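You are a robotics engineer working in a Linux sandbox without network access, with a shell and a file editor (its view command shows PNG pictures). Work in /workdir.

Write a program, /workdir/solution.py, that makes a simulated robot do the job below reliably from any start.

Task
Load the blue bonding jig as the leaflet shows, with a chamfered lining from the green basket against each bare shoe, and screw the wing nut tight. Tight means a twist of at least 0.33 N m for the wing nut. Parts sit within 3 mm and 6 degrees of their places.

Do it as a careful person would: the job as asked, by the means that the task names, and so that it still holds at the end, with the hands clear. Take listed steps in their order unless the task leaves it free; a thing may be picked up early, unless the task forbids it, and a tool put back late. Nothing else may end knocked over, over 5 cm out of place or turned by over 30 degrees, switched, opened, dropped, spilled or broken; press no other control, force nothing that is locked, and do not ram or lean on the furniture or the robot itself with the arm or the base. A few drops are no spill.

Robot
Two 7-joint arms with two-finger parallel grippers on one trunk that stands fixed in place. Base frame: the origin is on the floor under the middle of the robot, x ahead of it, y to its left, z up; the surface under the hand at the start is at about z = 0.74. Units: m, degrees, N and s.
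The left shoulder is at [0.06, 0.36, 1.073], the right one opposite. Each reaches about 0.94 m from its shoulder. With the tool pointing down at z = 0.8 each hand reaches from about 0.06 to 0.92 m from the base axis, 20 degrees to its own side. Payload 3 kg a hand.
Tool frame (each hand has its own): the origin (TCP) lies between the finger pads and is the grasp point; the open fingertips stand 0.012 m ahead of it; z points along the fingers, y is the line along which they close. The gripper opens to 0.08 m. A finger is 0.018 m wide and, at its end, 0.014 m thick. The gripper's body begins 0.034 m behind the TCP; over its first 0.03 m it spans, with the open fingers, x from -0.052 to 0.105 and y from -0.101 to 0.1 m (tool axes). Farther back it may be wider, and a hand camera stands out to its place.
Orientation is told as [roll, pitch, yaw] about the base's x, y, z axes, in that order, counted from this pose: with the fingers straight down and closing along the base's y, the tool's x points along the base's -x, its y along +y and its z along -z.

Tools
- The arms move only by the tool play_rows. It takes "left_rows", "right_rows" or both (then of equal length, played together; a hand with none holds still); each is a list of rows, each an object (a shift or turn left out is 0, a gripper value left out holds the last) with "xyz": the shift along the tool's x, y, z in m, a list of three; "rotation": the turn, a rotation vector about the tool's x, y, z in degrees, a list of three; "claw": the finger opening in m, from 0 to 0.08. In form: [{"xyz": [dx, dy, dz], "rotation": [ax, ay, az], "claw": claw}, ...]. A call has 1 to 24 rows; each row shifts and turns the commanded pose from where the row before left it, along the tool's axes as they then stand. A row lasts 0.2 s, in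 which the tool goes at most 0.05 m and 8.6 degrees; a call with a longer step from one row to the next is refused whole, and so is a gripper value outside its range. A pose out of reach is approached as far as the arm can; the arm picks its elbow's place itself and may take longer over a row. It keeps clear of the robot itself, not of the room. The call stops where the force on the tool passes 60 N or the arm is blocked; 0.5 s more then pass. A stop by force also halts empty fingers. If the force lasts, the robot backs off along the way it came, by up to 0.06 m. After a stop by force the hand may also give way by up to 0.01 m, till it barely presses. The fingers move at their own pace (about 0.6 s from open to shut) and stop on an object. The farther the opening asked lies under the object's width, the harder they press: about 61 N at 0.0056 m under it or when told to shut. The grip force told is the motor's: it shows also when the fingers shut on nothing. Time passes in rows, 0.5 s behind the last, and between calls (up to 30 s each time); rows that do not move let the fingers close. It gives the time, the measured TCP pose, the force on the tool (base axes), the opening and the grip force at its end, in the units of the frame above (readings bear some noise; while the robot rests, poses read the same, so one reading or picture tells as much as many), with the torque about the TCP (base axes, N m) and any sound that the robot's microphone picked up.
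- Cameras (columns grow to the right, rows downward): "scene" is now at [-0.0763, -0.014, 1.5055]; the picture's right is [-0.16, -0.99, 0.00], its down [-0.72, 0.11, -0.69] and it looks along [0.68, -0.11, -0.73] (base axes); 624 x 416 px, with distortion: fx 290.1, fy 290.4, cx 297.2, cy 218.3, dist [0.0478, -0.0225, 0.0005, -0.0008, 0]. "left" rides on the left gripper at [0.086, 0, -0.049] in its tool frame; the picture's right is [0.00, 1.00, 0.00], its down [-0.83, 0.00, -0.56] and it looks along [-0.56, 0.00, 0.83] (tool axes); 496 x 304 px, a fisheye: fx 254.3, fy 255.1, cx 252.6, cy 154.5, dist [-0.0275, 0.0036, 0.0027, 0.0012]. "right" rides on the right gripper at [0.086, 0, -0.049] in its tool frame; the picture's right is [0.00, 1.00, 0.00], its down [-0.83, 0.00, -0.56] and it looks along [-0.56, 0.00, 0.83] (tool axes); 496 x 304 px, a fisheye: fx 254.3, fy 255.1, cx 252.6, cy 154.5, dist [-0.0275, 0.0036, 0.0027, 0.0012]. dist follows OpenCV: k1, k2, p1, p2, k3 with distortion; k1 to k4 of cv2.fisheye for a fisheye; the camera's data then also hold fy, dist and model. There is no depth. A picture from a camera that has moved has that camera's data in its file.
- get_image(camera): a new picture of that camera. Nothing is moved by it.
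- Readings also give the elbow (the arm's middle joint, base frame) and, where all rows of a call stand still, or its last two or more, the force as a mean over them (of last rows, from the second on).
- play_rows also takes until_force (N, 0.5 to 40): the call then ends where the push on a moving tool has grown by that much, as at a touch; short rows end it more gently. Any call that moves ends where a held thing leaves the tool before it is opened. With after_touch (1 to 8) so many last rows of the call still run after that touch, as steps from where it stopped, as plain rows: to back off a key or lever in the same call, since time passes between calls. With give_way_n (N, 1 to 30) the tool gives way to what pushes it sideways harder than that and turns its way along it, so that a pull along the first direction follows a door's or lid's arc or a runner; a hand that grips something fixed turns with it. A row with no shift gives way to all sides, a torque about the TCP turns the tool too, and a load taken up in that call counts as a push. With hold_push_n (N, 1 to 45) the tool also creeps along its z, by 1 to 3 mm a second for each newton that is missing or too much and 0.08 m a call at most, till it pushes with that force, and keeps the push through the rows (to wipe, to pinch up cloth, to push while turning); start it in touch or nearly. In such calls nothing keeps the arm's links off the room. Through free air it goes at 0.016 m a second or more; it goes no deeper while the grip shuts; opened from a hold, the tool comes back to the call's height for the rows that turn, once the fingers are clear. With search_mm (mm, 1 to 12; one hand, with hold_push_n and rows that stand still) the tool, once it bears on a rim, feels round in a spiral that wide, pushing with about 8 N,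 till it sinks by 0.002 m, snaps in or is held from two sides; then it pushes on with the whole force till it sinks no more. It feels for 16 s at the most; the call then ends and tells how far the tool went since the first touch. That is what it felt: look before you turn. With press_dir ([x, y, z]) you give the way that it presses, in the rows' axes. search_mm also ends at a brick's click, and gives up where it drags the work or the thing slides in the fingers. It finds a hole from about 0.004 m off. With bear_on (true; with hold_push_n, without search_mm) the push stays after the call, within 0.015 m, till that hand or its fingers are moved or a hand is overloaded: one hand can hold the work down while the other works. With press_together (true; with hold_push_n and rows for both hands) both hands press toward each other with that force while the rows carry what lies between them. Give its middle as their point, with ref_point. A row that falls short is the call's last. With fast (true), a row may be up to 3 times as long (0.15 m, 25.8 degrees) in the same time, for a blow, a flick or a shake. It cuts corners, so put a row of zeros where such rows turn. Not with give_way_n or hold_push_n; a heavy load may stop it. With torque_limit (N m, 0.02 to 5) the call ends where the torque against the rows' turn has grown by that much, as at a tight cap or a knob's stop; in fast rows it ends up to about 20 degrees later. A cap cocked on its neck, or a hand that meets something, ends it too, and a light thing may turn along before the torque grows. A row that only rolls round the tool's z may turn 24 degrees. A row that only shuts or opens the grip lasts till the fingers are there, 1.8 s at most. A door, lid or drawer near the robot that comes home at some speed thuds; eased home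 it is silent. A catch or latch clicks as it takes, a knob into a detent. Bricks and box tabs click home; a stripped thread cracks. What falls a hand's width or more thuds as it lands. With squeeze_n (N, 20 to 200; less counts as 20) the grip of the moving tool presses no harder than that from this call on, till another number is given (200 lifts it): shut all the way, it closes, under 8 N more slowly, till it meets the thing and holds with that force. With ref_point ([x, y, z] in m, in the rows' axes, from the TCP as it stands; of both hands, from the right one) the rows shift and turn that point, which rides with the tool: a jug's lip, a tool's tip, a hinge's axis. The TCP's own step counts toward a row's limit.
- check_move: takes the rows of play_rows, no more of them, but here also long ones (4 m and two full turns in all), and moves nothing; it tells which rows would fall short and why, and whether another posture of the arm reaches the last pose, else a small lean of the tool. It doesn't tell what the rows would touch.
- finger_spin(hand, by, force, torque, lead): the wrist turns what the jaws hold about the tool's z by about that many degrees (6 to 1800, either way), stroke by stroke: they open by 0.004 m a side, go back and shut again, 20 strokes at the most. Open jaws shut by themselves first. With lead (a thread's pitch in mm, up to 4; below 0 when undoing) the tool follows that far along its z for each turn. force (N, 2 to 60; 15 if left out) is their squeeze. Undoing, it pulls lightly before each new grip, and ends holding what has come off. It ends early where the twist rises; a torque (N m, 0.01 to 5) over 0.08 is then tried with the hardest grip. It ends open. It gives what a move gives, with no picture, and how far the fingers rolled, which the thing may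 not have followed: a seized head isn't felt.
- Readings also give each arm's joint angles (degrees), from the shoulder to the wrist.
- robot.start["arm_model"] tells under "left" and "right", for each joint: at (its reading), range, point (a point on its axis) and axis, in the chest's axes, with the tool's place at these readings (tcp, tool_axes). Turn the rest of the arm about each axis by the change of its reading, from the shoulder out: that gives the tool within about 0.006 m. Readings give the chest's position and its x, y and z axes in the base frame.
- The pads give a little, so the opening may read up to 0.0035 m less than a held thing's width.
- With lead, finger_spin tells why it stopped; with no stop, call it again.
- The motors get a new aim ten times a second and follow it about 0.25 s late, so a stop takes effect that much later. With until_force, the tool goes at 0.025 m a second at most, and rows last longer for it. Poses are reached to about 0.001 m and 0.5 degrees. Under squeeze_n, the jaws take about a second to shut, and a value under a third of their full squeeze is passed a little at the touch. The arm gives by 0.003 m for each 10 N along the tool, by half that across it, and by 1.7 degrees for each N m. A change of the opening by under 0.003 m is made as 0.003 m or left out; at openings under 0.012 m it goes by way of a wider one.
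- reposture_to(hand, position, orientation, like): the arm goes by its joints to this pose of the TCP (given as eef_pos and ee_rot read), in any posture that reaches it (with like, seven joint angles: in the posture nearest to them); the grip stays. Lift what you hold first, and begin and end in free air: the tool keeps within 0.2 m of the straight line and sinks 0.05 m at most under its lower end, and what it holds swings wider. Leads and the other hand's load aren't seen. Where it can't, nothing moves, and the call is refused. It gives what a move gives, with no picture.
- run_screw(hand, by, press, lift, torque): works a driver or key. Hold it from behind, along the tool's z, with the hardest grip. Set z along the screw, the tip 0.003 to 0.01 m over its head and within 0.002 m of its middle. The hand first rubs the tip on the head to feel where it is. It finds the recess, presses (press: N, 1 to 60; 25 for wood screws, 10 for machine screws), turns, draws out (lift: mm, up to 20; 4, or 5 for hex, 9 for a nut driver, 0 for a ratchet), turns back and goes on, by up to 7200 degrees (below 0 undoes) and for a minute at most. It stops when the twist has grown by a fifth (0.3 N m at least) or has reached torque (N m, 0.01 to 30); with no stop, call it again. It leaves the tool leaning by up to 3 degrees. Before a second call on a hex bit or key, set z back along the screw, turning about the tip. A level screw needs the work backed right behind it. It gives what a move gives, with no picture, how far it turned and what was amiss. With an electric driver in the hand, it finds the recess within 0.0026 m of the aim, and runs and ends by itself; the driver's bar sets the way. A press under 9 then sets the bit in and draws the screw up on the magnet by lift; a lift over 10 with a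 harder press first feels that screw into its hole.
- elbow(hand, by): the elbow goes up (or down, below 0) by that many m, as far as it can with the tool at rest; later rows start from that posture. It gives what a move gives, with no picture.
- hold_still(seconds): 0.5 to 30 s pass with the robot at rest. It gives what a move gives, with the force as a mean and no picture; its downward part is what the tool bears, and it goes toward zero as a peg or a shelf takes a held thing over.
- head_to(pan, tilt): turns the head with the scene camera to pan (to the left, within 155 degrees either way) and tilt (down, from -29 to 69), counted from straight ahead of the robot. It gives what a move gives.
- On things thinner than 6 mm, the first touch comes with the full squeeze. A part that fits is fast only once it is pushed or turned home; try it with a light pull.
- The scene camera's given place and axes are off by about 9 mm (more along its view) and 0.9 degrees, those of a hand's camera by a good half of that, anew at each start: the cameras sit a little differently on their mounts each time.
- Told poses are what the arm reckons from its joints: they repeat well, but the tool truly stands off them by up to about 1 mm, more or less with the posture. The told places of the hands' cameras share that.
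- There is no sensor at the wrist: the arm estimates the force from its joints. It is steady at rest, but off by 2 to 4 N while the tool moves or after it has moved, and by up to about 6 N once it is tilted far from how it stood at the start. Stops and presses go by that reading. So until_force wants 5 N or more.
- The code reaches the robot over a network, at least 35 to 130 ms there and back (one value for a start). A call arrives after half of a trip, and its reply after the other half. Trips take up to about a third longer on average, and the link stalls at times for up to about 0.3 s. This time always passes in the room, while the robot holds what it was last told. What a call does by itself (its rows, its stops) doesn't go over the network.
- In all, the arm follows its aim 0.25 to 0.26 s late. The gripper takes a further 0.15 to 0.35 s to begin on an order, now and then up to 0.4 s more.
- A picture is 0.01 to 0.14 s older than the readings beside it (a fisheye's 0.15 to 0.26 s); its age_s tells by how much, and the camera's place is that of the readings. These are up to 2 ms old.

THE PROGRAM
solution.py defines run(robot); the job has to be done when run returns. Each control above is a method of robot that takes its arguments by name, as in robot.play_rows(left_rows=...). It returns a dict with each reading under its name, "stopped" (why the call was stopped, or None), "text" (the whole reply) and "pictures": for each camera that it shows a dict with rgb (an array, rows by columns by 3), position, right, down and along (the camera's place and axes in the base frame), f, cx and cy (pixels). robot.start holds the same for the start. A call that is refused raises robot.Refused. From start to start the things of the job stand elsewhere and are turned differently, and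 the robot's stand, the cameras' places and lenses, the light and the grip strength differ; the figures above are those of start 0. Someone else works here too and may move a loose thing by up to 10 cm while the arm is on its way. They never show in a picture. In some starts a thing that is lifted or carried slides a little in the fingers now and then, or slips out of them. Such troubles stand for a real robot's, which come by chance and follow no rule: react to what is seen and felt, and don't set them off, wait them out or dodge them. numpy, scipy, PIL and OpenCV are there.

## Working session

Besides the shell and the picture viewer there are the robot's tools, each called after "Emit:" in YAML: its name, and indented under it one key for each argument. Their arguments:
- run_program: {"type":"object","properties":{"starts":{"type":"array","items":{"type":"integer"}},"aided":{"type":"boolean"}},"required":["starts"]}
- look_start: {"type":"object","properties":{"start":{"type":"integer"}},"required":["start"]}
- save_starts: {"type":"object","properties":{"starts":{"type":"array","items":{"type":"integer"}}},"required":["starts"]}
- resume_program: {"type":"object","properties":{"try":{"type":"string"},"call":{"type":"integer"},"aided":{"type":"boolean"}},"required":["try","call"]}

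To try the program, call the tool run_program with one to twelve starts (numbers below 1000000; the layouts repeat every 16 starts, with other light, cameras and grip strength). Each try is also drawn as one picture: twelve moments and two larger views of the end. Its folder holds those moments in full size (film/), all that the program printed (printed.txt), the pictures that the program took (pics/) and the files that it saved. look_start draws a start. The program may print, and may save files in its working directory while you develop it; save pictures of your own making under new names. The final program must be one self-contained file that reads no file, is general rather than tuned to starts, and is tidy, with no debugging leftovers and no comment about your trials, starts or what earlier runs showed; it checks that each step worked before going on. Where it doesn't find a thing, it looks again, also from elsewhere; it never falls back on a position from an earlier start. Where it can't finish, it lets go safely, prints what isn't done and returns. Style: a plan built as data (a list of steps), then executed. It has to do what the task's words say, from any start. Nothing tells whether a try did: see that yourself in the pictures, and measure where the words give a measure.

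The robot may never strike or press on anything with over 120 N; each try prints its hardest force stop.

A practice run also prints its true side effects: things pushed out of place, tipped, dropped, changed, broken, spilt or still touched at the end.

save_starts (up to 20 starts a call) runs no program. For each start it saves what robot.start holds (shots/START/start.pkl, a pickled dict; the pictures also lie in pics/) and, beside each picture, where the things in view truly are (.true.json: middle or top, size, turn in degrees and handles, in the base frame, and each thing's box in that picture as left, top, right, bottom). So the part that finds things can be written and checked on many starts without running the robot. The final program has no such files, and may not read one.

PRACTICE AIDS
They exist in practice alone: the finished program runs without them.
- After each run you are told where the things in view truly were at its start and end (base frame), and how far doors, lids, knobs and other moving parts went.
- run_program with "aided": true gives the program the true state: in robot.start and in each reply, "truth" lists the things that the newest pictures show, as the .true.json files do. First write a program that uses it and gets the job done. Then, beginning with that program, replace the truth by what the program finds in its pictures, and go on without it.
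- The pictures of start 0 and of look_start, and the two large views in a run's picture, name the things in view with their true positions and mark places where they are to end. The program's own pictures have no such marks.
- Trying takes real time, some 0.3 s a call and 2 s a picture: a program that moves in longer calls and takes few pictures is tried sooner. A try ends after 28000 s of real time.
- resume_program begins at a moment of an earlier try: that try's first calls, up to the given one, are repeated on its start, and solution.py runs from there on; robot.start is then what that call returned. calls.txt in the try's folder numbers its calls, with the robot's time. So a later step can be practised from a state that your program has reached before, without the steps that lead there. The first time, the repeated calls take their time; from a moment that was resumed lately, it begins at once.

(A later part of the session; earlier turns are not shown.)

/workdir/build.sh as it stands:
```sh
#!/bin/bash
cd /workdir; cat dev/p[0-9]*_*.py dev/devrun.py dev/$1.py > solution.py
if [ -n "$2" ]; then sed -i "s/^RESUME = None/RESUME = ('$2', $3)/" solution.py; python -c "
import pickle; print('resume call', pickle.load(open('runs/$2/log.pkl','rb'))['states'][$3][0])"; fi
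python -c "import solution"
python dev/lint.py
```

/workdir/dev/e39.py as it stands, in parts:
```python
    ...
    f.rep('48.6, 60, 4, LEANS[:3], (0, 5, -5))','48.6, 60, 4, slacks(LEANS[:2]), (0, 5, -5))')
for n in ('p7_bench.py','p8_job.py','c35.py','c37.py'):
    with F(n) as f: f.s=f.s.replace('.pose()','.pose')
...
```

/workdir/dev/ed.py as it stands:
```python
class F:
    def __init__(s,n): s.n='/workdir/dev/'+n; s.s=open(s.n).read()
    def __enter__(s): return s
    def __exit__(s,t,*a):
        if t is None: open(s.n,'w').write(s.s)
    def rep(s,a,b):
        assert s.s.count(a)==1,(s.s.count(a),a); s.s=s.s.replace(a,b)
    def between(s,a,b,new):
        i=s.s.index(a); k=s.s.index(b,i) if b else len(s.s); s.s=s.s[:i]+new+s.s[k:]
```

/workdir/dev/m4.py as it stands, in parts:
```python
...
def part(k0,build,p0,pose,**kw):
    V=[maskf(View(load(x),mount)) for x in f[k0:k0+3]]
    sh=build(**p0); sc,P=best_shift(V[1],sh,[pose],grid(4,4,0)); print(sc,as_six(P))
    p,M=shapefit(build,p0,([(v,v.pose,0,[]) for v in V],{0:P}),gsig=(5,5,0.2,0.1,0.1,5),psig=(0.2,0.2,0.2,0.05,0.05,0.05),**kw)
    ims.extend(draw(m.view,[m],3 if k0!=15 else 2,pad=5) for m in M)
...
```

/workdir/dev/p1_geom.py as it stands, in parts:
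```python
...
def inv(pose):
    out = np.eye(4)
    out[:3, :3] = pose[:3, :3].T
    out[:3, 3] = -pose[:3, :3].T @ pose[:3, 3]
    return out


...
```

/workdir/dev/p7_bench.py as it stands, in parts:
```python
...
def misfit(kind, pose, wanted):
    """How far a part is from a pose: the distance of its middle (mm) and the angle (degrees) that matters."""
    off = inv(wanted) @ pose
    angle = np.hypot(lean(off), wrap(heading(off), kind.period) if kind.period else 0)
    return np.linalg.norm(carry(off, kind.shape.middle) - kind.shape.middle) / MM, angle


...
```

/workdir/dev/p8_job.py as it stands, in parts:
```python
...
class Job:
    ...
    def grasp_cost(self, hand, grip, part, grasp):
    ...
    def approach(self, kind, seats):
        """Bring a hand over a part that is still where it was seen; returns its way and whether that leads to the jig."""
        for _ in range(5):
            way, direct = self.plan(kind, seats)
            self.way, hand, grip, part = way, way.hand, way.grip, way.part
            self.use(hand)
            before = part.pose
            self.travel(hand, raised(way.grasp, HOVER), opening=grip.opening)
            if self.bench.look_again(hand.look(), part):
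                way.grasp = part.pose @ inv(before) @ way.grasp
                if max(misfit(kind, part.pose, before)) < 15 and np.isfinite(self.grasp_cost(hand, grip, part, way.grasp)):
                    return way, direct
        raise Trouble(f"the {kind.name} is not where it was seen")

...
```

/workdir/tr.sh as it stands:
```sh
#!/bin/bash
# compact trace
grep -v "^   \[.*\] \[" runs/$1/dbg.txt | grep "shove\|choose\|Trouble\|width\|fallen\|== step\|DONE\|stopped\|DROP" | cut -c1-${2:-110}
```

```bash
cd /workdir; ./tr.sh 038_start39 | head -50
```

```text
== step 11 start the wing nut on its thread call 834 cpu 1
DBG fallen 1.61 [706. -84. 742.] 93; 1.59 [706. -84. 742.] 92; 1.30 [705. -84. 742.] 89;
DBG shove right [30.  0.  0.] [ 669.57  -87.03  762.22  -83.33 -144.33  -10.97] (-59.999999999999986, array([ 
Trouble: no hand can bring the wing nut to its seat.
DBG fallen 1.58 [713. -87. 743.] 92; 1.51 [712. -87. 743.] 92; 1.19 [713. -86. 743.] 91;
DBG choose 9.6 right [-0.26  1.98  5.15] 20 lean 90 110 12 21
DBG width 10.6
DBG fallen 1.67 [ 747. -136.  739.] 125; 1.64 [ 747. -136.  739.] 124; 1.36 [ 748. -137.  740.] 121;
DBG choose 19.4 right [-0.   -4.12  9.5 ] 60 lean 125 46 27 51
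DBG width 48.699999999999996
DBG fallen 1.65 [ 744. -123.  743.] 0; 1.65 [ 744. -123.  743.] 0; 1.17 [ 744. -123.  743.] 0;
DBG choose 1.1 right [0. 0. 3.] 36 lean 0 0 0 0
DBG width 20.0
== step 12 screw the wing nut tight call 923 cpu 38
   [974] stopped: stopped in row 6 (right hand): the torque grew by the amount asked; the commanded pose is no
   [976] stopped: stopped in row 3 (right hand): the torque grew by the amount asked; the commanded pose is no
ALL DONE
```

```bash
cd /workdir/dev; cat > e1.py <<'E'
from ed import F
with F('p8_job.py') as f:
    f.rep('''                way.grasp = part.pose @ inv(before) @ way.grasp
                if max(misfit(kind, part.pose, before)) < 15 and np.isfinite(self.grasp_cost(hand, grip, part, way.grasp)):''',
'''                way.grasp, moved = part.pose @ inv(before) @ way.grasp, max(misfit(kind, part.pose, before))
                if moved < 1 or (moved < 15 and np.isfinite(self.grasp_cost(hand, grip, part, way.grasp))):''')
E
python e1.py; cd ..; ./build.sh t3; cp dev/p*.py bak/d/
```

```text
unused {'WING'}
```

Emit:
run_program:
  starts: [49,50,51,52,53,54,55,56,57,58,59,60]

```text
start 49: the program ran to its end; ended at 598 s after 301 calls; force stops 0; side effects: none; picture: runs/039_start49/film.png
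truly, at the start (base frame, m): clamp ring middle [0.876, -0.028, 0.75], turned 146.0 degrees; spreader cone middle [0.737, 0.161, 0.756], turned 49.0 degrees; chamfered lining middle [0.49, 0.114, 0.756], turned 47.0 degrees; bare clutch shoe middle [0.7, -0.134, 0.753], turned -176.0 degrees; chamfered lining middle [0.515, 0.164, 0.756], turned 54.0 degrees; bare clutch shoe middle [0.832, -0.17, 0.753], turned -55.0 degrees; chamfered lining middle [0.556, 0.202, 0.756], turned 61.0 degrees; bare clutch shoe middle [0.746, -0.231, 0.753], turned -103.0 degrees; thick washer middle [0.6, -0.028, 0.757], turned 144.0 degrees; wing nut middle [0.797, 0.123, 0.755], turned -39.0 degrees; green basket middle [0.52, 0.163, 0.781], turned 53.0 degrees; leaflet middle [0.862, 0.306, 0.876], turned -27.0 degrees; washer rest middle [0.6, -0.028, 0.749], turned -36.0 degrees
truly, at the end (base frame, m): clamp ring middle [0.706, 0.048, 0.764], turned 109.0 degrees; spreader cone middle [0.707, 0.049, 0.777], turned 131.0 degrees; chamfered lining middle [0.678, 0.012, 0.767], turned -129.0 degrees; bare clutch shoe middle [0.695, 0.079, 0.767], turned 112.0 degrees; chamfered lining middle [0.69, 0.093, 0.767], turned 110.0 degrees; bare clutch shoe middle [0.738, 0.044, 0.767], turned -8.0 degrees; chamfered lining middle [0.753, 0.042, 0.767], turned -8.0 degrees; bare clutch shoe middle [0.687, 0.024, 0.767], turned -129.0 degrees; thick washer middle [0.706, 0.049, 0.792], turned -104.0 degrees; wing nut middle [0.707, 0.049, 0.805], turned 97.0 degrees; door lever middle [0.563, 0.835, 1.024], turned to -0.0 degrees (shut 0.0, open 40.0); door middle [0.337, 1.015, 1.002], turned to 0.0 degrees (shut 0.0, open 100.0)
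truly, parts that move: door lever turns from 0 (shut) to 40 (open) degrees: -0 at the start, -0 to -0 on the way, -0 at the end; door turns from 0 (shut) to 100 (open) degrees: 0 at the start, 0 to 0 on the way, 0 at the end; brown mailer left inner wall turns from 90 (shut) to 0 (open) degrees: 0 at the start, 0 to 0 on the way, 0 at the end; brown mailer left wall top turns from 90 (shut) to 0 (open) degrees: 0 at the start, 0 to 0 on the way, 0 at the end; brown mailer left front ear turns from 90 (shut) to 0 (open) degrees: -0 at the start, -0 to -0 on the way, -0 at the end; brown mailer left outer wall turns from 90 (shut) to 0 (open) degrees: 0 at the start, 0 to 0 on the way, 0 at the end
Trouble: the lining has moved.
ALL DONE

start 50: the program ran to its end; ended at 551 s after 314 calls; force stops 0; side effects: none; picture: runs/039_start50/film.png
truly, at the start (base frame, m): clamp ring middle [0.646, -0.173, 0.745], turned 104.0 degrees; spreader cone middle [0.644, 0.066, 0.751], turned -162.0 degrees; chamfered lining middle [0.406, 0.206, 0.751], turned 2.0 degrees; bare clutch shoe middle [0.527, -0.061, 0.748], turned 97.0 degrees; chamfered lining middle [0.459, 0.224, 0.751], turned 9.0 degrees; bare clutch shoe middle [0.393, -0.075, 0.748], turned -7.0 degrees; chamfered lining middle [0.515, 0.221, 0.751], turned 16.0 degrees; bare clutch shoe middle [0.524, -0.235, 0.748], turned -74.0 degrees; thick washer middle [0.363, 0.049, 0.752], turned 83.0 degrees; wing nut middle [0.697, -0.052, 0.749], turned -56.0 degrees; washer rest middle [0.363, 0.049, 0.744], turned -97.0 degrees; green basket middle [0.462, 0.219, 0.776], turned 8.0 degrees; red-taped bundle middle [0.545, -0.304, 0.748], turned -96.0 degrees
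truly, at the end (base frame, m): clamp ring middle [0.521, 0.044, 0.759], turned 125.0 degrees; spreader cone middle [0.522, 0.044, 0.772], turned -158.0 degrees; chamfered lining middle [0.475, 0.038, 0.762], turned -174.0 degrees; bare clutch shoe middle [0.535, 0.074, 0.762], turned 66.0 degrees; chamfered lining middle [0.541, 0.087, 0.762], turned 66.0 degrees; bare clutch shoe middle [0.49, 0.041, 0.762], turned -174.0 degrees; chamfered lining middle [0.548, 0.004, 0.762], turned -57.0 degrees; bare clutch shoe middle [0.54, 0.017, 0.762], turned -54.0 degrees; thick washer middle [0.521, 0.044, 0.787], turned 72.0 degrees; wing nut middle [0.521, 0.044, 0.8], turned -177.0 degrees; brown mailer front wall middle [0.445, -0.607, 0.739], turned to 0.0 degrees (shut 90.0, open 0.0); brown mailer right front ear middle [0.458, -0.725, 0.739], turned to -0.0 degrees (shut 90.0, open 0.0); brown mailer left front ear middle [0.435, -0.488, 0.739], turned to -0.0 degrees (shut 90.0, open 0.0); brown mailer middle [0.532, -0.598, 0.739], turned -84.0 degrees; brown mailer right outer wall middle [0.544, -0.723, 0.739], turned to 0.0 degrees (shut 90.0, open 0.0); brown mailer right wall top middle [0.547, -0.754, 0.739], turned to 0.0 degrees (shut 90.0, open 0.0)
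truly, parts that move: brown mailer front wall turns from 90 (shut) to 0 (open) degrees: 0 at the start, 0 to 0 on the way, 0 at the end; brown mailer right front ear turns from 90 (shut) to 0 (open) degrees: -0 at the start, -0 to -0 on the way, -0 at the end; brown mailer left front ear turns from 90 (shut) to 0 (open) degrees: -0 at the start, -0 to -0 on the way, -0 at the end; brown mailer right outer wall turns from 90 (shut) to 0 (open) degrees: 0 at the start, 0 to 0 on the way, 0 at the end; brown mailer right wall top turns from 90 (shut) to 0 (open) degrees: 0 at the start, 0 to 0 on the way, 0 at the end; brown mailer left inner wall turns from 90 (shut) to 0 (open) degrees: 0 at the start, 0 to 0 on the way, 0 at the end; brown mailer left wall top turns from 90 (shut) to 0 (open) degrees: 0 at the start, 0 to 0 on the way, 0 at the end; brown mailer left outer wall turns from 90 (shut) to 0 (open) degrees: 0 at the start, 0 to 0 on the way, 0 at the end
ALL DONE

start 51: the program ran to its end; ended at 610 s after 329 calls; force stops 0; side effects: none; picture: runs/039_start51/film.png
truly, at the start (base frame, m): clamp ring middle [0.567, -0.208, 0.748], turned 20.0 degrees; spreader cone middle [0.651, 0.012, 0.754], turned 90.0 degrees; chamfered lining middle [0.494, 0.207, 0.754], turned -22.0 degrees; bare clutch shoe middle [0.37, -0.127, 0.751], turned -116.0 degrees; chamfered lining middle [0.549, 0.201, 0.754], turned -15.0 degrees; bare clutch shoe middle [0.424, -0.226, 0.751], turned -96.0 degrees; chamfered lining middle [0.599, 0.176, 0.754], turned -8.0 degrees; bare clutch shoe middle [0.33, -0.221, 0.751], turned -162.0 degrees; thick washer middle [0.341, 0.021, 0.755], turned 89.0 degrees; wing nut middle [0.695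, -0.064, 0.752], turned 39.0 degrees; green basket middle [0.549, 0.196, 0.779], turned -16.0 degrees; red-taped bundle middle [0.496, -0.36, 0.751], turned 79.0 degrees; blue-taped bundle middle [0.618, -0.41, 0.751], turned -99.0 degrees; leaflet middle [0.851, 0.004, 0.873], turned -87.0 degrees; brown mailer left inner wall middle [0.457, -0.461, 0.742], turned to 0.0 degrees (shut 90.0, open 0.0); washer rest middle [0.341, 0.021, 0.747], turned -91.0 degrees
truly, at the end (base frame, m): clamp ring middle [0.502, -0.008, 0.762], turned 38.0 degrees; spreader cone middle [0.503, -0.007, 0.775], turned 61.0 degrees; chamfered lining middle [0.456, -0.008, 0.765], turned -178.0 degrees; bare clutch shoe middle [0.519, 0.021, 0.765], turned 61.0 degrees; chamfered lining middle [0.525, 0.034, 0.765], turned 61.0 degrees; bare clutch shoe middle [0.471, -0.008, 0.765], turned -179.0 degrees; chamfered lining middle [0.526, -0.047, 0.765], turned -59.0 degrees; bare clutch shoe middle [0.519, -0.035, 0.765], turned -60.0 degrees; thick washer middle [0.503, -0.008, 0.79], turned 74.0 degrees; wing nut middle [0.502, -0.007, 0.803], turned 170.0 degrees; brown mailer front wall middle [0.372, -0.649, 0.742], turned to 0.0 degrees (shut 90.0, open 0.0); brown mailer right front ear middle [0.374, -0.768, 0.742], turned to -0.0 degrees (shut 90.0, open 0.0); brown mailer left front ear middle [0.371, -0.53, 0.742], turned to -0.0 degrees (shut 90.0, open 0.0); brown mailer middle [0.459, -0.648, 0.742], turned -89.0 degrees; brown mailer right outer wall middle [0.46, -0.773, 0.742], turned to 0.0 degrees (shut 90.0, open 0.0); brown mailer left outer wall middle [0.457, -0.523, 0.742], turned to 0.0 degrees (shut 90.0, open 0.0)
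truly, parts that move: brown mailer left inner wall turns from 90 (shut) to 0 (open) degrees: 0 at the start, 0 to 0 on the way, 0 at the end; brown mailer front wall turns from 90 (shut) to 0 (open) degrees: 0 at the start, 0 to 0 on the way, 0 at the end; brown mailer right front ear turns from 90 (shut) to 0 (open) degrees: -0 at the start, -0 to -0 on the way, -0 at the end; brown mailer left front ear turns from 90 (shut) to 0 (open) degrees: -0 at the start, -0 to -0 on the way, -0 at the end; brown mailer right outer wall turns from 90 (shut) to 0 (open) degrees: 0 at the start, 0 to 0 on the way, 0 at the end; brown mailer left outer wall turns from 90 (shut) to 0 (open) degrees: 0 at the start, 0 to 0 on the way, 0 at the end; brown mailer left wall top turns from 90 (shut) to 0 (open) degrees: 0 at the start, 0 to 0 on the way, 0 at the end
Trouble: the shoe has moved.
ALL DONE

start 52: the program ran to its end; ended at 494 s after 278 calls; force stops 0; side effects: none; picture: runs/039_start52/film.png
truly, at the start (base frame, m): clamp ring middle [0.589, -0.168, 0.754], turned 118.0 degrees; spreader cone middle [0.65, 0.078, 0.76], turned -5.0 degrees; chamfered lining middle [0.376, 0.181, 0.76], turned 2.0 degrees; bare clutch shoe middle [0.355, -0.101, 0.757], turned 179.0 degrees; chamfered lining middle [0.429, 0.199, 0.76], turned 9.0 degrees; bare clutch shoe middle [0.459, -0.229, 0.757], turned -89.0 degrees; chamfered lining middle [0.485, 0.197, 0.76], turned 16.0 degrees; bare clutch shoe middle [0.36, -0.214, 0.757], turned 109.0 degrees; thick washer middle [0.436, -0.111, 0.761], turned 94.0 degrees; wing nut middle [0.667, -0.038, 0.759], turned -4.0 degrees; washer rest middle [0.436, -0.111, 0.753], turned -86.0 degrees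; red-taped bundle middle [0.505, -0.328, 0.757], turned -96.0 degrees; green basket middle [0.431, 0.194, 0.785], turned 8.0 degrees; blue-taped bundle middle [0.63, -0.372, 0.757], turned -94.0 degrees; leaflet middle [0.828, 0.11, 0.88], turned -79.0 degrees; brown mailer left inner wall middle [0.473, -0.436, 0.748], turned to 0.0 degrees (shut 90.0, open 0.0)
truly, at the end (base frame, m): clamp ring middle [0.483, 0.021, 0.768], turned 140.0 degrees; spreader cone middle [0.483, 0.02, 0.781], turned 80.0 degrees; chamfered lining middle [0.436, 0.015, 0.771], turned -174.0 degrees; bare clutch shoe middle [0.45, 0.017, 0.771], turned -175.0 degrees; chamfered lining middle [0.502, 0.063, 0.771], turned 65.0 degrees; bare clutch shoe middle [0.501, -0.006, 0.771], turned -55.0 degrees; chamfered lining middle [0.51, -0.018, 0.771], turned -55.0 degrees; bare clutch shoe middle [0.496, 0.049, 0.771], turned 65.0 degrees; thick washer middle [0.482, 0.02, 0.796], turned 99.0 degrees; wing nut middle [0.483, 0.02, 0.809], turned 178.0 degrees; brown mailer front wall middle [0.404, -0.63, 0.748], turned to 0.0 degrees (shut 90.0, open 0.0); brown mailer right front ear middle [0.416, -0.749, 0.748], turned to -0.0 degrees (shut 90.0, open 0.0); brown mailer left front ear middle [0.394, -0.511, 0.748], turned to -0.0 degrees (shut 90.0, open 0.0); brown mailer middle [0.491, -0.622, 0.748], turned -85.0 degrees; brown mailer right outer wall middle [0.502, -0.746, 0.748], turned to 0.0 degrees (shut 90.0, open 0.0); brown mailer right wall top middle [0.505, -0.778, 0.748], turned to 0.0 degrees (shut 90.0, open 0.0)
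truly, parts that move: brown mailer left inner wall turns from 90 (shut) to 0 (open) degrees: 0 at the start, 0 to 0 on the way, 0 at the end; brown mailer front wall turns from 90 (shut) to 0 (open) degrees: 0 at the start, 0 to 0 on the way, 0 at the end; brown mailer right front ear turns from 90 (shut) to 0 (open) degrees: -0 at the start, -0 to -0 on the way, -0 at the end; brown mailer left front ear turns from 90 (shut) to 0 (open) degrees: -0 at the start, -0 to -0 on the way, -0 at the end; brown mailer right outer wall turns from 90 (shut) to 0 (open) degrees: 0 at the start, 0 to 0 on the way, 0 at the end; brown mailer right wall top turns from 90 (shut) to 0 (open) degrees: 0 at the start, 0 to 0 on the way, 0 at the end; brown mailer left wall top turns from 90 (shut) to 0 (open) degrees: 0 at the start, 0 to 0 on the way, 0 at the end; brown mailer left outer wall turns from 90 (shut) to 0 (open) degrees: 0 at the start, 0 to 0 on the way, 0 at the end
ALL DONE

start 53: the program ran to its end; ended at 565 s after 305 calls; force stops 0; side effects: none; picture: runs/039_start53/film.png
truly, at the start (base frame, m): clamp ring middle [0.711, -0.201, 0.752], turned 86.0 degrees; spreader cone middle [0.575, -0.163, 0.758], turned -96.0 degrees; chamfered lining middle [0.506, 0.184, 0.758], turned -4.0 degrees; bare clutch shoe middle [0.45, -0.087, 0.755], turned 121.0 degrees; chamfered lining middle [0.561, 0.196, 0.758], turned 3.0 degrees; bare clutch shoe middle [0.45, -0.169, 0.755], turned -60.0 degrees; chamfered lining middle [0.616, 0.188, 0.758], turned 10.0 degrees; bare clutch shoe middle [0.476, -0.27, 0.755], turned 147.0 degrees; thick washer middle [0.422, -0.005, 0.759], turned 111.0 degrees; wing nut middle [0.667, 0.021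, 0.756], turned -47.0 degrees; green basket middle [0.563, 0.191, 0.783], turned 2.0 degrees; red-taped bundle middle [0.601, -0.333, 0.755], turned 85.0 degrees; blue-taped bundle middle [0.727, -0.371, 0.755], turned -93.0 degrees; brown mailer left inner wall middle [0.571, -0.437, 0.746], turned to 0.0 degrees (shut 90.0, open 0.0); washer rest middle [0.422, -0.005, 0.751], turned -69.0 degrees; brown mailer left wall top middle [0.574, -0.468, 0.746], turned to 0.0 degrees (shut 90.0, open 0.0)
truly, at the end (base frame, m): clamp ring middle [0.573, 0.019, 0.766], turned 106.0 degrees; spreader cone middle [0.573, 0.018, 0.779], turned -75.0 degrees; chamfered lining middle [0.527, 0.013, 0.769], turned -173.0 degrees; bare clutch shoe middle [0.587, 0.048, 0.769], turned 65.0 degrees; chamfered lining middle [0.592, 0.062, 0.769], turned 65.0 degrees; bare clutch shoe middle [0.593, -0.007, 0.769], turned -54.0 degrees; chamfered lining middle [0.602, -0.019, 0.769], turned -53.0 degrees; bare clutch shoe middle [0.541, 0.015, 0.769], turned -174.0 degrees; thick washer middle [0.422, -0.005, 0.759], turned 111.0 degrees; wing nut middle [0.667, 0.021, 0.756], turned -47.0 degrees; brown mailer front wall middle [0.505, -0.632, 0.746], turned to 0.0 degrees (shut 90.0, open 0.0); brown mailer right front ear middle [0.519, -0.751, 0.746], turned to -0.0 degrees (shut 90.0, open 0.0); brown mailer left front ear middle [0.493, -0.514, 0.746], turned to -0.0 degrees (shut 90.0, open 0.0); brown mailer middle [0.591, -0.623, 0.746], turned -84.0 degrees
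truly, parts that move: brown mailer left inner wall turns from 90 (shut) to 0 (open) degrees: 0 at the start, 0 to 0 on the way, 0 at the end; brown mailer left wall top turns from 90 (shut) to 0 (open) degrees: 0 at the start, 0 to 0 on the way, 0 at the end; brown mailer front wall turns from 90 (shut) to 0 (open) degrees: 0 at the start, 0 to 0 on the way, 0 at the end; brown mailer right front ear turns from 90 (shut) to 0 (open) degrees: -0 at the start, -0 to -0 on the way, -0 at the end; brown mailer left front ear turns from 90 (shut) to 0 (open) degrees: -0 at the start, -0 to -0 on the way, -0 at the end; brown mailer left outer wall turns from 90 (shut) to 0 (open) degrees: 0 at the start, 0 to 0 on the way, 0 at the end; brown mailer left back ear turns from 90 (shut) to 0 (open) degrees: 0 at the start, 0 to 0 on the way, 0 at the end; brown mailer left lid wing turns from 90 (shut) to 0 (open) degrees: 0 at the start, 0 to 0 on the way, 0 at the end
Trouble: no washer was found.
NOT DONE put the washer on the cone

start 54: the program ran to its end; ended at 707 s after 349 calls; force stops 0; side effects: none; picture: runs/039_start54/film.png
truly, at the start (base frame, m): clamp ring middle [0.879, -0.066, 0.741], turned 138.0 degrees; spreader cone middle [0.696, 0.144, 0.747], turned 25.0 degrees; chamfered lining middle [0.478, 0.174, 0.747], turned 42.0 degrees; bare clutch shoe middle [0.672, -0.178, 0.744], turned -41.0 degrees; chamfered lining middle [0.507, 0.221, 0.747], turned 49.0 degrees; bare clutch shoe middle [0.768, -0.123, 0.744], turned 40.0 degrees; chamfered lining middle [0.552, 0.255, 0.747], turned 56.0 degrees; bare clutch shoe middle [0.805, -0.298, 0.744], turned 115.0 degrees; thick washer middle [0.516, -0.043,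 0.748], turned 161.0 degrees; wing nut middle [0.854, 0.048, 0.745], turned -112.0 degrees; green basket middle [0.512, 0.219, 0.772], turned 48.0 degrees; washer rest middle [0.516, -0.043, 0.74], turned -19.0 degrees
truly, at the end (base frame, m): clamp ring middle [0.658, 0.016, 0.755], turned 98.0 degrees; spreader cone middle [0.659, 0.017, 0.768], turned 13.0 degrees; chamfered lining middle [0.627, -0.018, 0.757], turned -132.0 degrees; bare clutch shoe middle [0.69, 0.009, 0.758], turned -13.0 degrees; chamfered lining middle [0.644, 0.061, 0.757], turned 107.0 degrees; bare clutch shoe middle [0.65, 0.048, 0.758], turned 107.0 degrees; chamfered lining middle [0.705, 0.006, 0.757], turned -13.0 degrees; bare clutch shoe middle [0.637, -0.007, 0.758], turned -133.0 degrees; thick washer middle [0.659, 0.016, 0.782], turned 117.0 degrees; wing nut middle [0.658, 0.016, 0.796], turned -7.0 degrees; door lever middle [0.579, 0.812, 1.014], turned to -0.0 degrees (shut 0.0, open 40.0); door middle [0.368, 1.009, 0.993], turned to 0.0 degrees (shut 0.0, open 100.0)
truly, parts that move: door lever turns from 0 (shut) to 40 (open) degrees: -0 at the start, -0 to -0 on the way, -0 at the end; door turns from 0 (shut) to 100 (open) degrees: 0 at the start, 0 to 0 on the way, 0 at the end; brown mailer left inner wall turns from 90 (shut) to 0 (open) degrees: 0 at the start, 0 to 0 on the way, 0 at the end; brown mailer left outer wall turns from 90 (shut) to 0 (open) degrees: 0 at the start, 0 to 0 on the way, 0 at the end; brown mailer left front ear turns from 90 (shut) to 0 (open) degrees: -0 at the start, -0 to -0 on the way, -0 at the end; brown mailer left wall top turns from 90 (shut) to 0 (open) degrees: 0 at the start, 0 to 0 on the way, 0 at the end; brown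 mailer left back ear turns from 90 (shut) to 0 (open) degrees: 0 at the start, 0 to 0 on the way, 0 at the end
ALL DONE

start 55: the program ran to its end; ended at 584 s after 318 calls; force stops 0; side effects: none; picture: runs/039_start55/film.png
truly, at the start (base frame, m): clamp ring middle [0.817, -0.136, 0.739], turned 133.0 degrees; spreader cone middle [0.751, 0.139, 0.745], turned -49.0 degrees; chamfered lining middle [0.457, 0.086, 0.745], turned 48.0 degrees; bare clutch shoe middle [0.62, -0.201, 0.742], turned 69.0 degrees; chamfered lining middle [0.482, 0.137, 0.745], turned 55.0 degrees; bare clutch shoe middle [0.683, -0.173, 0.742], turned 49.0 degrees; chamfered lining middle [0.522, 0.175, 0.745], turned 62.0 degrees; bare clutch shoe middle [0.69, -0.278, 0.742], turned -175.0 degrees; thick washer middle [0.524, -0.101, 0.746], turned 155.0 degrees; wing nut middle [0.752, 0.002, 0.743], turned 146.0 degrees; green basket middle [0.487, 0.135, 0.77], turned 54.0 degrees; washer rest middle [0.524, -0.101, 0.738], turned -25.0 degrees; leaflet middle [0.918, 0.208, 0.865], turned -40.0 degrees
truly, at the end (base frame, m): clamp ring middle [0.646, -0.017, 0.753], turned 149.0 degrees; spreader cone middle [0.646, -0.017, 0.766], turned -164.0 degrees; chamfered lining middle [0.613, -0.051, 0.756], turned -132.0 degrees; bare clutch shoe middle [0.637, 0.014, 0.756], turned 106.0 degrees; chamfered lining middle [0.632, 0.029, 0.756], turned 107.0 degrees; bare clutch shoe middle [0.677, -0.024, 0.756], turned -14.0 degrees; chamfered lining middle [0.693, -0.029, 0.756], turned -14.0 degrees; bare clutch shoe middle [0.624, -0.041, 0.756], turned -134.0 degrees; thick washer middle [0.646, -0.016, 0.781], turned 81.0 degrees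; wing nut middle [0.646, -0.017, 0.794], turned -10.0 degrees; door lever middle [0.576, 0.78, 1.013], turned to -0.0 degrees (shut 0.0, open 40.0); door middle [0.367, 0.979, 0.991], turned to 0.0 degrees (shut 0.0, open 100.0)
truly, parts that move: door lever turns from 0 (shut) to 40 (open) degrees: -0 at the start, -0 to -0 on the way, -0 at the end; door turns from 0 (shut) to 100 (open) degrees: 0 at the start, 0 to 0 on the way, 0 at the end; brown mailer left inner wall turns from 90 (shut) to 0 (open) degrees: 0 at the start, 0 to 0 on the way, 0 at the end; brown mailer left wall top turns from 90 (shut) to 0 (open) degrees: 0 at the start, 0 to 0 on the way, 0 at the end; brown mailer left front ear turns from 90 (shut) to 0 (open) degrees: -0 at the start, -0 to -0 on the way, -0 at the end
ALL DONE

start 56: the program ran to its end; ended at 535 s after 284 calls; force stops 0; side effects: none; picture: runs/039_start56/film.png
truly, at the start (base frame, m): clamp ring middle [0.798, -0.065, 0.75], turned 128.0 degrees; spreader cone middle [0.657, 0.085, 0.756], turned 135.0 degrees; chamfered lining middle [0.435, 0.091, 0.756], turned 40.0 degrees; bare clutch shoe middle [0.592, -0.189, 0.753], turned 94.0 degrees; chamfered lining middle [0.466, 0.137, 0.756], turned 47.0 degrees; bare clutch shoe middle [0.781, -0.218, 0.753], turned -46.0 degrees; chamfered lining middle [0.512, 0.169, 0.756], turned 54.0 degrees; bare clutch shoe middle [0.669, -0.246, 0.753], turned -101.0 degrees; thick washer middle [0.516, -0.065, 0.757], turned 131.0 degrees; wing nut middle [0.731, 0.041, 0.755], turned 124.0 degrees; washer rest middle [0.516, -0.065, 0.749], turned -49.0 degrees; green basket middle [0.471, 0.135, 0.781], turned 46.0 degrees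; leaflet middle [0.8, 0.264, 0.876], turned -38.0 degrees
truly, at the end (base frame, m): clamp ring middle [0.622, -0.033, 0.764], turned 142.0 degrees; spreader cone middle [0.622, -0.034, 0.777], turned 58.0 degrees; chamfered lining middle [0.589, -0.065, 0.767], turned -137.0 degrees; bare clutch shoe middle [0.615, -0.002, 0.767], turned 104.0 degrees; chamfered lining middle [0.611, 0.012, 0.767], turned 104.0 degrees; bare clutch shoe middle [0.653, -0.043, 0.767], turned -16.0 degrees; chamfered lining middle [0.667, -0.046, 0.767], turned -15.0 degrees; bare clutch shoe middle [0.599, -0.056, 0.767], turned -136.0 degrees; thick washer middle [0.621, -0.034, 0.792], turned 129.0 degrees; wing nut middle [0.622, -0.034, 0.806], turned 177.0 degrees; door lever middle [0.59, 0.765, 1.024], turned to -0.0 degrees (shut 0.0, open 40.0); door middle [0.391, 0.974, 1.002], turned to 0.0 degrees (shut 0.0, open 100.0)
truly, parts that move: door lever turns from 0 (shut) to 40 (open) degrees: -0 at the start, -0 to -0 on the way, -0 at the end; door turns from 0 (shut) to 100 (open) degrees: 0 at the start, 0 to 0 on the way, 0 at the end; brown mailer left inner wall turns from 90 (shut) to 0 (open) degrees: 0 at the start, 0 to 0 on the way, 0 at the end; brown mailer left wall top turns from 90 (shut) to 0 (open) degrees: 0 at the start, 0 to 0 on the way, 0 at the end; brown mailer left outer wall turns from 90 (shut) to 0 (open) degrees: 0 at the start, 0 to 0 on the way, 0 at the end; brown mailer left back ear turns from 90 (shut) to 0 (open) degrees: 0 at the start, 0 to 0 on the way, 0 at the end
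ALL DONE

start 57: the program ran to its end; ended at 503 s after 275 calls; force stops 1, the hardest at 60 N; side effects: none; picture: runs/039_start57/film.png
truly, at the start (base frame, m): clamp ring middle [0.625, -0.583, 0.745], turned 74.0 degrees; spreader cone middle [0.666, -0.337, 0.751], turned -5.0 degrees; chamfered lining middle [0.487, -0.189, 0.751], turned 0.0 degrees; bare clutch shoe middle [0.377, -0.491, 0.748], turned 173.0 degrees; chamfered lining middle [0.541, -0.173, 0.751], turned 7.0 degrees; bare clutch shoe middle [0.474, -0.529, 0.748], turned -84.0 degrees; chamfered lining middle [0.596, -0.177, 0.751], turned 14.0 degrees; bare clutch shoe middle [0.447, -0.622, 0.748], turned -43.0 degrees; thick washer middle [0.41, -0.39, 0.752], turned 112.0 degrees; wing nut middle [0.662, -0.467, 0.749], turned -176.0 degrees; green basket middle [0.543, -0.178, 0.776], turned 6.0 degrees; washer rest middle [0.41, -0.39, 0.744], turned -68.0 degrees; red-taped bundle middle [0.548, -0.737, 0.748], turned -97.0 degrees; brown mailer left inner wall middle [0.515, -0.844, 0.739], turned to 0.0 degrees (shut 90.0, open 0.0); brown mailer left wall top middle [0.518, -0.875, 0.739], turned to 0.0 degrees (shut 90.0, open 0.0)
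truly, at the end (base frame, m): clamp ring middle [0.529, -0.389, 0.759], turned 93.0 degrees; spreader cone middle [0.53, -0.388, 0.772], turned -14.0 degrees; chamfered lining middle [0.481, -0.391, 0.762], turned -176.0 degrees; bare clutch shoe middle [0.497, -0.391, 0.762], turned -175.0 degrees; chamfered lining middle [0.549, -0.346, 0.762], turned 65.0 degrees; bare clutch shoe middle [0.548, -0.415, 0.762], turned -55.0 degrees; chamfered lining middle [0.557, -0.427, 0.762], turned -56.0 degrees; bare clutch shoe middle [0.544, -0.359, 0.762], turned 65.0 degrees; thick washer middle [0.53, -0.389, 0.787], turned 25.0 degrees; wing nut middle [0.53, -0.389, 0.8], turned -32.0 degrees; red-taped bundle middle [0.548, -0.737, 0.748], turned -97.0 degrees; brown mailer left inner wall middle [0.515, -0.844, 0.739], turned to 0.0 degrees (shut 90.0, open 0.0); washer rest middle [0.41, -0.39, 0.744], turned -68.0 degrees
truly, parts that move: brown mailer left inner wall turns from 90 (shut) to 0 (open) degrees: 0 at the start, 0 to 0 on the way, 0 at the end; brown mailer left wall top turns from 90 (shut) to 0 (open) degrees: 0 at the start, 0 to 0 on the way, 0 at the end; brown mailer left front ear turns from 90 (shut) to 0 (open) degrees: -0 at the start, -0 to -0 on the way, -0 at the end; brown mailer left outer wall turns from 90 (shut) to 0 (open) degrees: 0 at the start, 0 to 0 on the way, 0 at the end; brown mailer left back ear turns from 90 (shut) to 0 (open) degrees: 0 at the start, 0 to 0 on the way, 0 at the end; brown mailer left lid wing turns from 90 (shut) to 0 (open) degrees: 0 at the start, 0 to 0 on the way, 0 at the end
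ALL DONE

start 58: the program ran to its end; ended at 600 s after 321 calls; force stops 0; side effects: none; picture: runs/039_start58/film.png
truly, at the start (base frame, m): clamp ring middle [0.836, 0.004, 0.754], turned 121.0 degrees; spreader cone middle [0.695, 0.203, 0.761], turned 85.0 degrees; chamfered lining middle [0.472, 0.215, 0.76], turned 39.0 degrees; bare clutch shoe middle [0.531, 0.042, 0.757], turned 138.0 degrees; chamfered lining middle [0.504, 0.261, 0.76], turned 46.0 degrees; bare clutch shoe middle [0.683, -0.037, 0.757], turned -51.0 degrees; chamfered lining middle [0.55, 0.293, 0.76], turned 53.0 degrees; bare clutch shoe middle [0.753, -0.161, 0.757], turned 33.0 degrees; thick washer middle [0.567, -0.012, 0.761], turned 126.0 degrees; wing nut middle [0.768, 0.114, 0.759], turned -40.0 degrees; washer rest middle [0.567, -0.012, 0.753], turned -54.0 degrees; green basket middle [0.508, 0.259, 0.785], turned 45.0 degrees; red-taped bundle middle [0.904, -0.145, 0.757], turned -55.0 degrees
truly, at the end (base frame, m): clamp ring middle [0.656, 0.1, 0.768], turned 93.0 degrees; spreader cone middle [0.657, 0.101, 0.781], turned 72.0 degrees; chamfered lining middle [0.625, 0.067, 0.771], turned -134.0 degrees; bare clutch shoe middle [0.687, 0.093, 0.771], turned -13.0 degrees; chamfered lining middle [0.643, 0.145, 0.771], turned 106.0 degrees; bare clutch shoe middle [0.634, 0.077, 0.771], turned -133.0 degrees; chamfered lining middle [0.702, 0.09, 0.771], turned -13.0 degrees; bare clutch shoe middle [0.647, 0.131, 0.771], turned 107.0 degrees; thick washer middle [0.656, 0.1, 0.796], turned 128.0 degrees; wing nut middle [0.656, 0.1, 0.809], turned 179.0 degrees; door lever middle [0.577, 0.896, 1.028], turned to -0.0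 degrees (shut 0.0, open 40.0); door middle [0.367, 1.093, 1.006], turned to 0.0 degrees (shut 0.0, open 100.0)
truly, parts that move: door lever turns from 0 (shut) to 40 (open) degrees: -0 at the start, -0 to -0 on the way, -0 at the end; door turns from 0 (shut) to 100 (open) degrees: 0 at the start, 0 to 0 on the way, 0 at the end; brown mailer left inner wall turns from 90 (shut) to 0 (open) degrees: 0 at the start, 0 to 0 on the way, 0 at the end; brown mailer left wall top turns from 90 (shut) to 0 (open) degrees: 0 at the start, 0 to 0 on the way, 0 at the end; brown mailer left front ear turns from 90 (shut) to 0 (open) degrees: -0 at the start, -0 to -0 on the way, -0 at the end; brown mailer left outer wall turns from 90 (shut) to 0 (open) degrees: 0 at the start, 0 to 0 on the way, 0 at the end
ALL DONE

start 59: the program ran to its end; ended at 534 s after 303 calls; force stops 0; side effects: none; picture: runs/039_start59/film.png
truly, at the start (base frame, m): clamp ring middle [0.775, -0.111, 0.738], turned 28.0 degrees; spreader cone middle [0.656, 0.119, 0.744], turned -133.0 degrees; chamfered lining middle [0.382, 0.129, 0.744], turned 30.0 degrees; bare clutch shoe middle [0.594, -0.13, 0.741], turned 67.0 degrees; chamfered lining middle [0.42, 0.17, 0.744], turned 37.0 degrees; bare clutch shoe middle [0.667, -0.199, 0.741], turned 37.0 degrees; chamfered lining middle [0.471, 0.194, 0.744], turned 44.0 degrees; bare clutch shoe middle [0.689, -0.339, 0.741], turned -129.0 degrees; thick washer middle [0.444, -0.034, 0.745], turned 160.0 degrees; wing nut middle [0.664, -0.065, 0.742], turned 30.0 degrees; washer rest middle [0.444, -0.034, 0.737], turned -20.0 degrees; green basket middle [0.425, 0.166, 0.769], turned 36.0 degrees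; red-taped bundle middle [0.793, -0.266, 0.741], turned 117.0 degrees; door lever middle [0.622, 0.816, 1.012], turned to -0.0 degrees (shut 0.0, open 40.0)
truly, at the end (base frame, m): clamp ring middle [0.582, 0.017, 0.752], turned 4.0 degrees; spreader cone middle [0.582, 0.017, 0.765], turned -64.0 degrees; chamfered lining middle [0.625, -0.001, 0.755], turned -22.0 degrees; bare clutch shoe middle [0.578, 0.05, 0.755], turned 99.0 degrees; chamfered lining middle [0.575, 0.064, 0.755], turned 99.0 degrees; bare clutch shoe middle [0.612, 0.005, 0.755], turned -21.0 degrees; chamfered lining middle [0.544, -0.011, 0.755], turned -143.0 degrees; bare clutch shoe middle [0.557, -0.003, 0.755], turned -142.0 degrees; thick washer middle [0.583, 0.017, 0.78], turned 118.0 degrees; wing nut middle [0.582, 0.017, 0.793], turned 101.0 degrees; door lever middle [0.622, 0.816, 1.012], turned to -0.0 degrees (shut 0.0, open 40.0); door middle [0.443, 1.042, 0.99], turned to 0.0 degrees (shut 0.0, open 100.0)
truly, parts that move: door lever turns from 0 (shut) to 40 (open) degrees: -0 at the start, -0 to -0 on the way, -0 at the end; door turns from 0 (shut) to 100 (open) degrees: 0 at the start, 0 to 0 on the way, 0 at the end; brown mailer left inner wall turns from 90 (shut) to 0 (open) degrees: 0 at the start, 0 to 0 on the way, 0 at the end; brown mailer left wall top turns from 90 (shut) to 0 (open) degrees: 0 at the start, 0 to 0 on the way, 0 at the end; brown mailer left front ear turns from 90 (shut) to 0 (open) degrees: -0 at the start, -0 to -0 on the way, -0 at the end; brown mailer left outer wall turns from 90 (shut) to 0 (open) degrees: 0 at the start, 0 to 0 on the way, 0 at the end; brown mailer left back ear turns from 90 (shut) to 0 (open) degrees: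 0 at the start, 0 to 0 on the way, 0 at the end
Trouble: the right arm was held up: stopped in row 6 (right hand): the held thing left the tool; the commanded pose is now the measured one.
ALL DONE

start 60: the program ran to its end; ended at 591 s after 317 calls; force stops 0; side effects: none; picture: runs/039_start60/film.png
truly, at the start (base frame, m): clamp ring middle [0.849, -0.159, 0.747], turned 142.0 degrees; spreader cone middle [0.823, 0.045, 0.753], turned 136.0 degrees; chamfered lining middle [0.486, 0.118, 0.753], turned 23.0 degrees; bare clutch shoe middle [0.679, -0.168, 0.75], turned 91.0 degrees; chamfered lining middle [0.53, 0.153, 0.753], turned 30.0 degrees; bare clutch shoe middle [0.658, -0.273, 0.75], turned 21.0 degrees; chamfered lining middle [0.583, 0.171, 0.753], turned 37.0 degrees; bare clutch shoe middle [0.772, -0.363, 0.75], turned 130.0 degrees; thick washer middle [0.542, -0.077, 0.754], turned 156.0 degrees; wing nut middle [0.799, -0.052, 0.751], turned -91.0 degrees; washer rest middle [0.542, -0.077, 0.746], turned -24.0 degrees; green basket middle [0.534, 0.15, 0.778], turned 29.0 degrees
truly, at the end (base frame, m): clamp ring middle [0.655, -0.042, 0.761], turned 121.0 degrees; spreader cone middle [0.655, -0.042, 0.774], turned 25.0 degrees; chamfered lining middle [0.619, -0.072, 0.764], turned -140.0 degrees; bare clutch shoe middle [0.65, -0.01, 0.764], turned 100.0 degrees; chamfered lining middle [0.647, 0.004, 0.764], turned 101.0 degrees; bare clutch shoe middle [0.686, -0.053, 0.764], turned -21.0 degrees; chamfered lining middle [0.699, -0.057, 0.764], turned -20.0 degrees; bare clutch shoe middle [0.63, -0.062, 0.764], turned -141.0 degrees; thick washer middle [0.655, -0.042, 0.789], turned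 -120.0 degrees; wing nut middle [0.655, -0.041, 0.802], turned -15.0 degrees; door middle [0.491, 0.98, 0.999], turned to 0.0 degrees (shut 0.0, open 100.0); door lever middle [0.675, 0.758, 1.021], turned to -0.0 degrees (shut 0.0, open 40.0)
truly, parts that move: door turns from 0 (shut) to 100 (open) degrees: 0 at the start, 0 to 0 on the way, 0 at the end; door lever turns from 0 (shut) to 40 (open) degrees: -0 at the start, -0 to -0 on the way, -0 at the end; brown mailer left inner wall turns from 90 (shut) to 0 (open) degrees: 0 at the start, 0 to 0 on the way, 0 at the end; brown mailer left wall top turns from 90 (shut) to 0 (open) degrees: 0 at the start, 0 to 0 on the way, 0 at the end; brown mailer left back ear turns from 90 (shut) to 0 (open) degrees: 0 at the start, 0 to 0 on the way, 0 at the end; brown mailer left front ear turns from 90 (shut) to 0 (open) degrees: -0 at the start, -0 to -0 on the way, -0 at the end; brown mailer left outer wall turns from 90 (shut) to 0 (open) degrees: 0 at the start, 0 to 0 on the way, 0 at the end
ALL DONE
```

```bash
cd /workdir; grep -n "DBG survey" runs/039_start53/dbg.txt | head -4 | cut -c1-260; sed -n '/== step 10/,$p' runs/039_start53/dbg.txt | cut -c1-150 | head -24; echo; grep -B8 -A8 "stopped:.*\(60\|passed\|limit\)" runs/039_start57/dbg.txt | cut -c1-220 | head -50; grep -h "stopped" runs/039_start57/dbg.txt | cut -c1-200
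```

```text
13:DBG survey [0.56 0.18 0.75] []
15:DBG survey [ 0.58 -0.1   0.75] [('shoe', 1.63), ('shoe', 1.31), ('shoe', 1.48), ('clamp ring', 1.86), ('spreader cone', 1.67), ('spreader cone', 1.23), ('wing nut', 1.48)]
17:DBG survey [ 0.43 -0.1   0.75] [('shoe', 1.63), ('shoe', 1.31), ('shoe', 1.48), ('clamp ring', 1.86), ('spreader cone', 1.67), ('spreader cone', 1.23), ('wing nut', 1.48)]
19:DBG survey [ 0.73 -0.1   0.75] [('shoe', 1.63), ('shoe', 1.31), ('shoe', 1.48), ('clamp ring', 1.86), ('spreader cone', 1.67), ('spreader cone', 1.23), ('wing nut', 1.48)]
== step 10 put the washer on the cone call 250 cpu 74
   [252] picture
DBG survey [ 0.58 -0.1   0.75] [('spreader cone', 1.23), ('wing nut', 1.48)]
   [254] picture
DBG survey [ 0.73 -0.1   0.75] [('spreader cone', 1.23), ('wing nut', 1.48)]
   [256] picture
DBG survey [ 0.58 -0.25  0.75] [('spreader cone', 1.23), ('wing nut', 1.48)]
   [258] picture
DBG survey [0.43 0.05 0.75] [('spreader cone', 1.23), ('wing nut', 1.48)]
   [260] picture
DBG survey [ 0.73 -0.25  0.75] [('spreader cone', 1.23), ('wing nut', 1.48)]
   [264] picture
DBG survey [ 0.58 -0.4   0.75] [('spreader cone', 1.23), ('wing nut', 1.48)]
   [267] picture
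DBG survey [0.73 0.2  0.75] [('spreader cone', 1.23), ('wing nut', 1.48)]
   [270] picture
DBG survey [ 0.28 -0.25  0.75] [('spreader cone', 1.23), ('wing nut', 1.48)]
   [272] picture
DBG survey [ 0.73 -0.4   0.75] [('spreader cone', 1.23), ('wing nut', 1.48)]
   [275] picture
DBG survey [0.28 0.2  0.75] [('spreader cone', 1.23), ('wing nut', 1.48)]
   [278] picture
DBG survey [ 0.88 -0.4   0.75] [('spreader cone', 1.23), ('wing nut', 1.48)]
   [281] picture

DBG close 0.91 371 [-0.28  0.2  -0.06 -0.    0.    0.11]
DBG grasp off [ 0.73 -0.2  -0.26  0.03 -0.27  0.27] 0.0
DBG width 3.9
   [125] picture
DBG held 0.83 265 [-0.49 -0.05 -0.37 -0.41  1.9   0.17]
DBG held 0.83 267 [-0.15 -0.03 -0.73 -0.48  2.11 -0.01]
DBG line up [-0.42  0.44  0.05  0.08 -0.03  0.08] [-1.08  1.08 -0.2  -0.28  1.8   0.03]
DBG lowered 10.3625 10.625984098552198 [ 0.2 -1.1  3.4]
   [128] stopped: stopped in row 1 (right hand): the force on the tool passed its limit at 60 N (the readings are from after the stop); the commanded pose is now the measured one
   [128] ['stops so far: 1, the hardest at 60 N']
   [129] ['stops so far: 1, the hardest at 60 N']
   [130] ['stops so far: 1, the hardest at 60 N']
   [131] picture
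DBG seated lining 0.93 [ 0.04 -1.42  1.95 -0.92  0.46 -0.67] 2.409253665072768 1.2294110148427069
== step 8 stand the third lining between a shoe and the ring call 131 cpu 46
DBG choose 8.9 right [51.7   0.   12.25] 22 lean 0 0 22 12
   [132] ['stops so far: 1, the hardest at 60 N']
   [128] stopped: stopped in row 1 (right hand): the force on the tool passed its limit at 60 N (the readings are from after the stop); the commanded pose is now the measured one
   [208] stopped: stopped in row 6 (right hand): the force on the tool changed by as much as was asked; the commanded pose now lies on the row's line, as far along as the tool got
   [265] stopped: stopped in row 5 (right hand): the torque grew by the amount asked; the commanded pose is now the measured one
   [267] stopped: stopped in row 3 (right hand): the torque grew by the amount asked; the commanded pose is now the measured one
```

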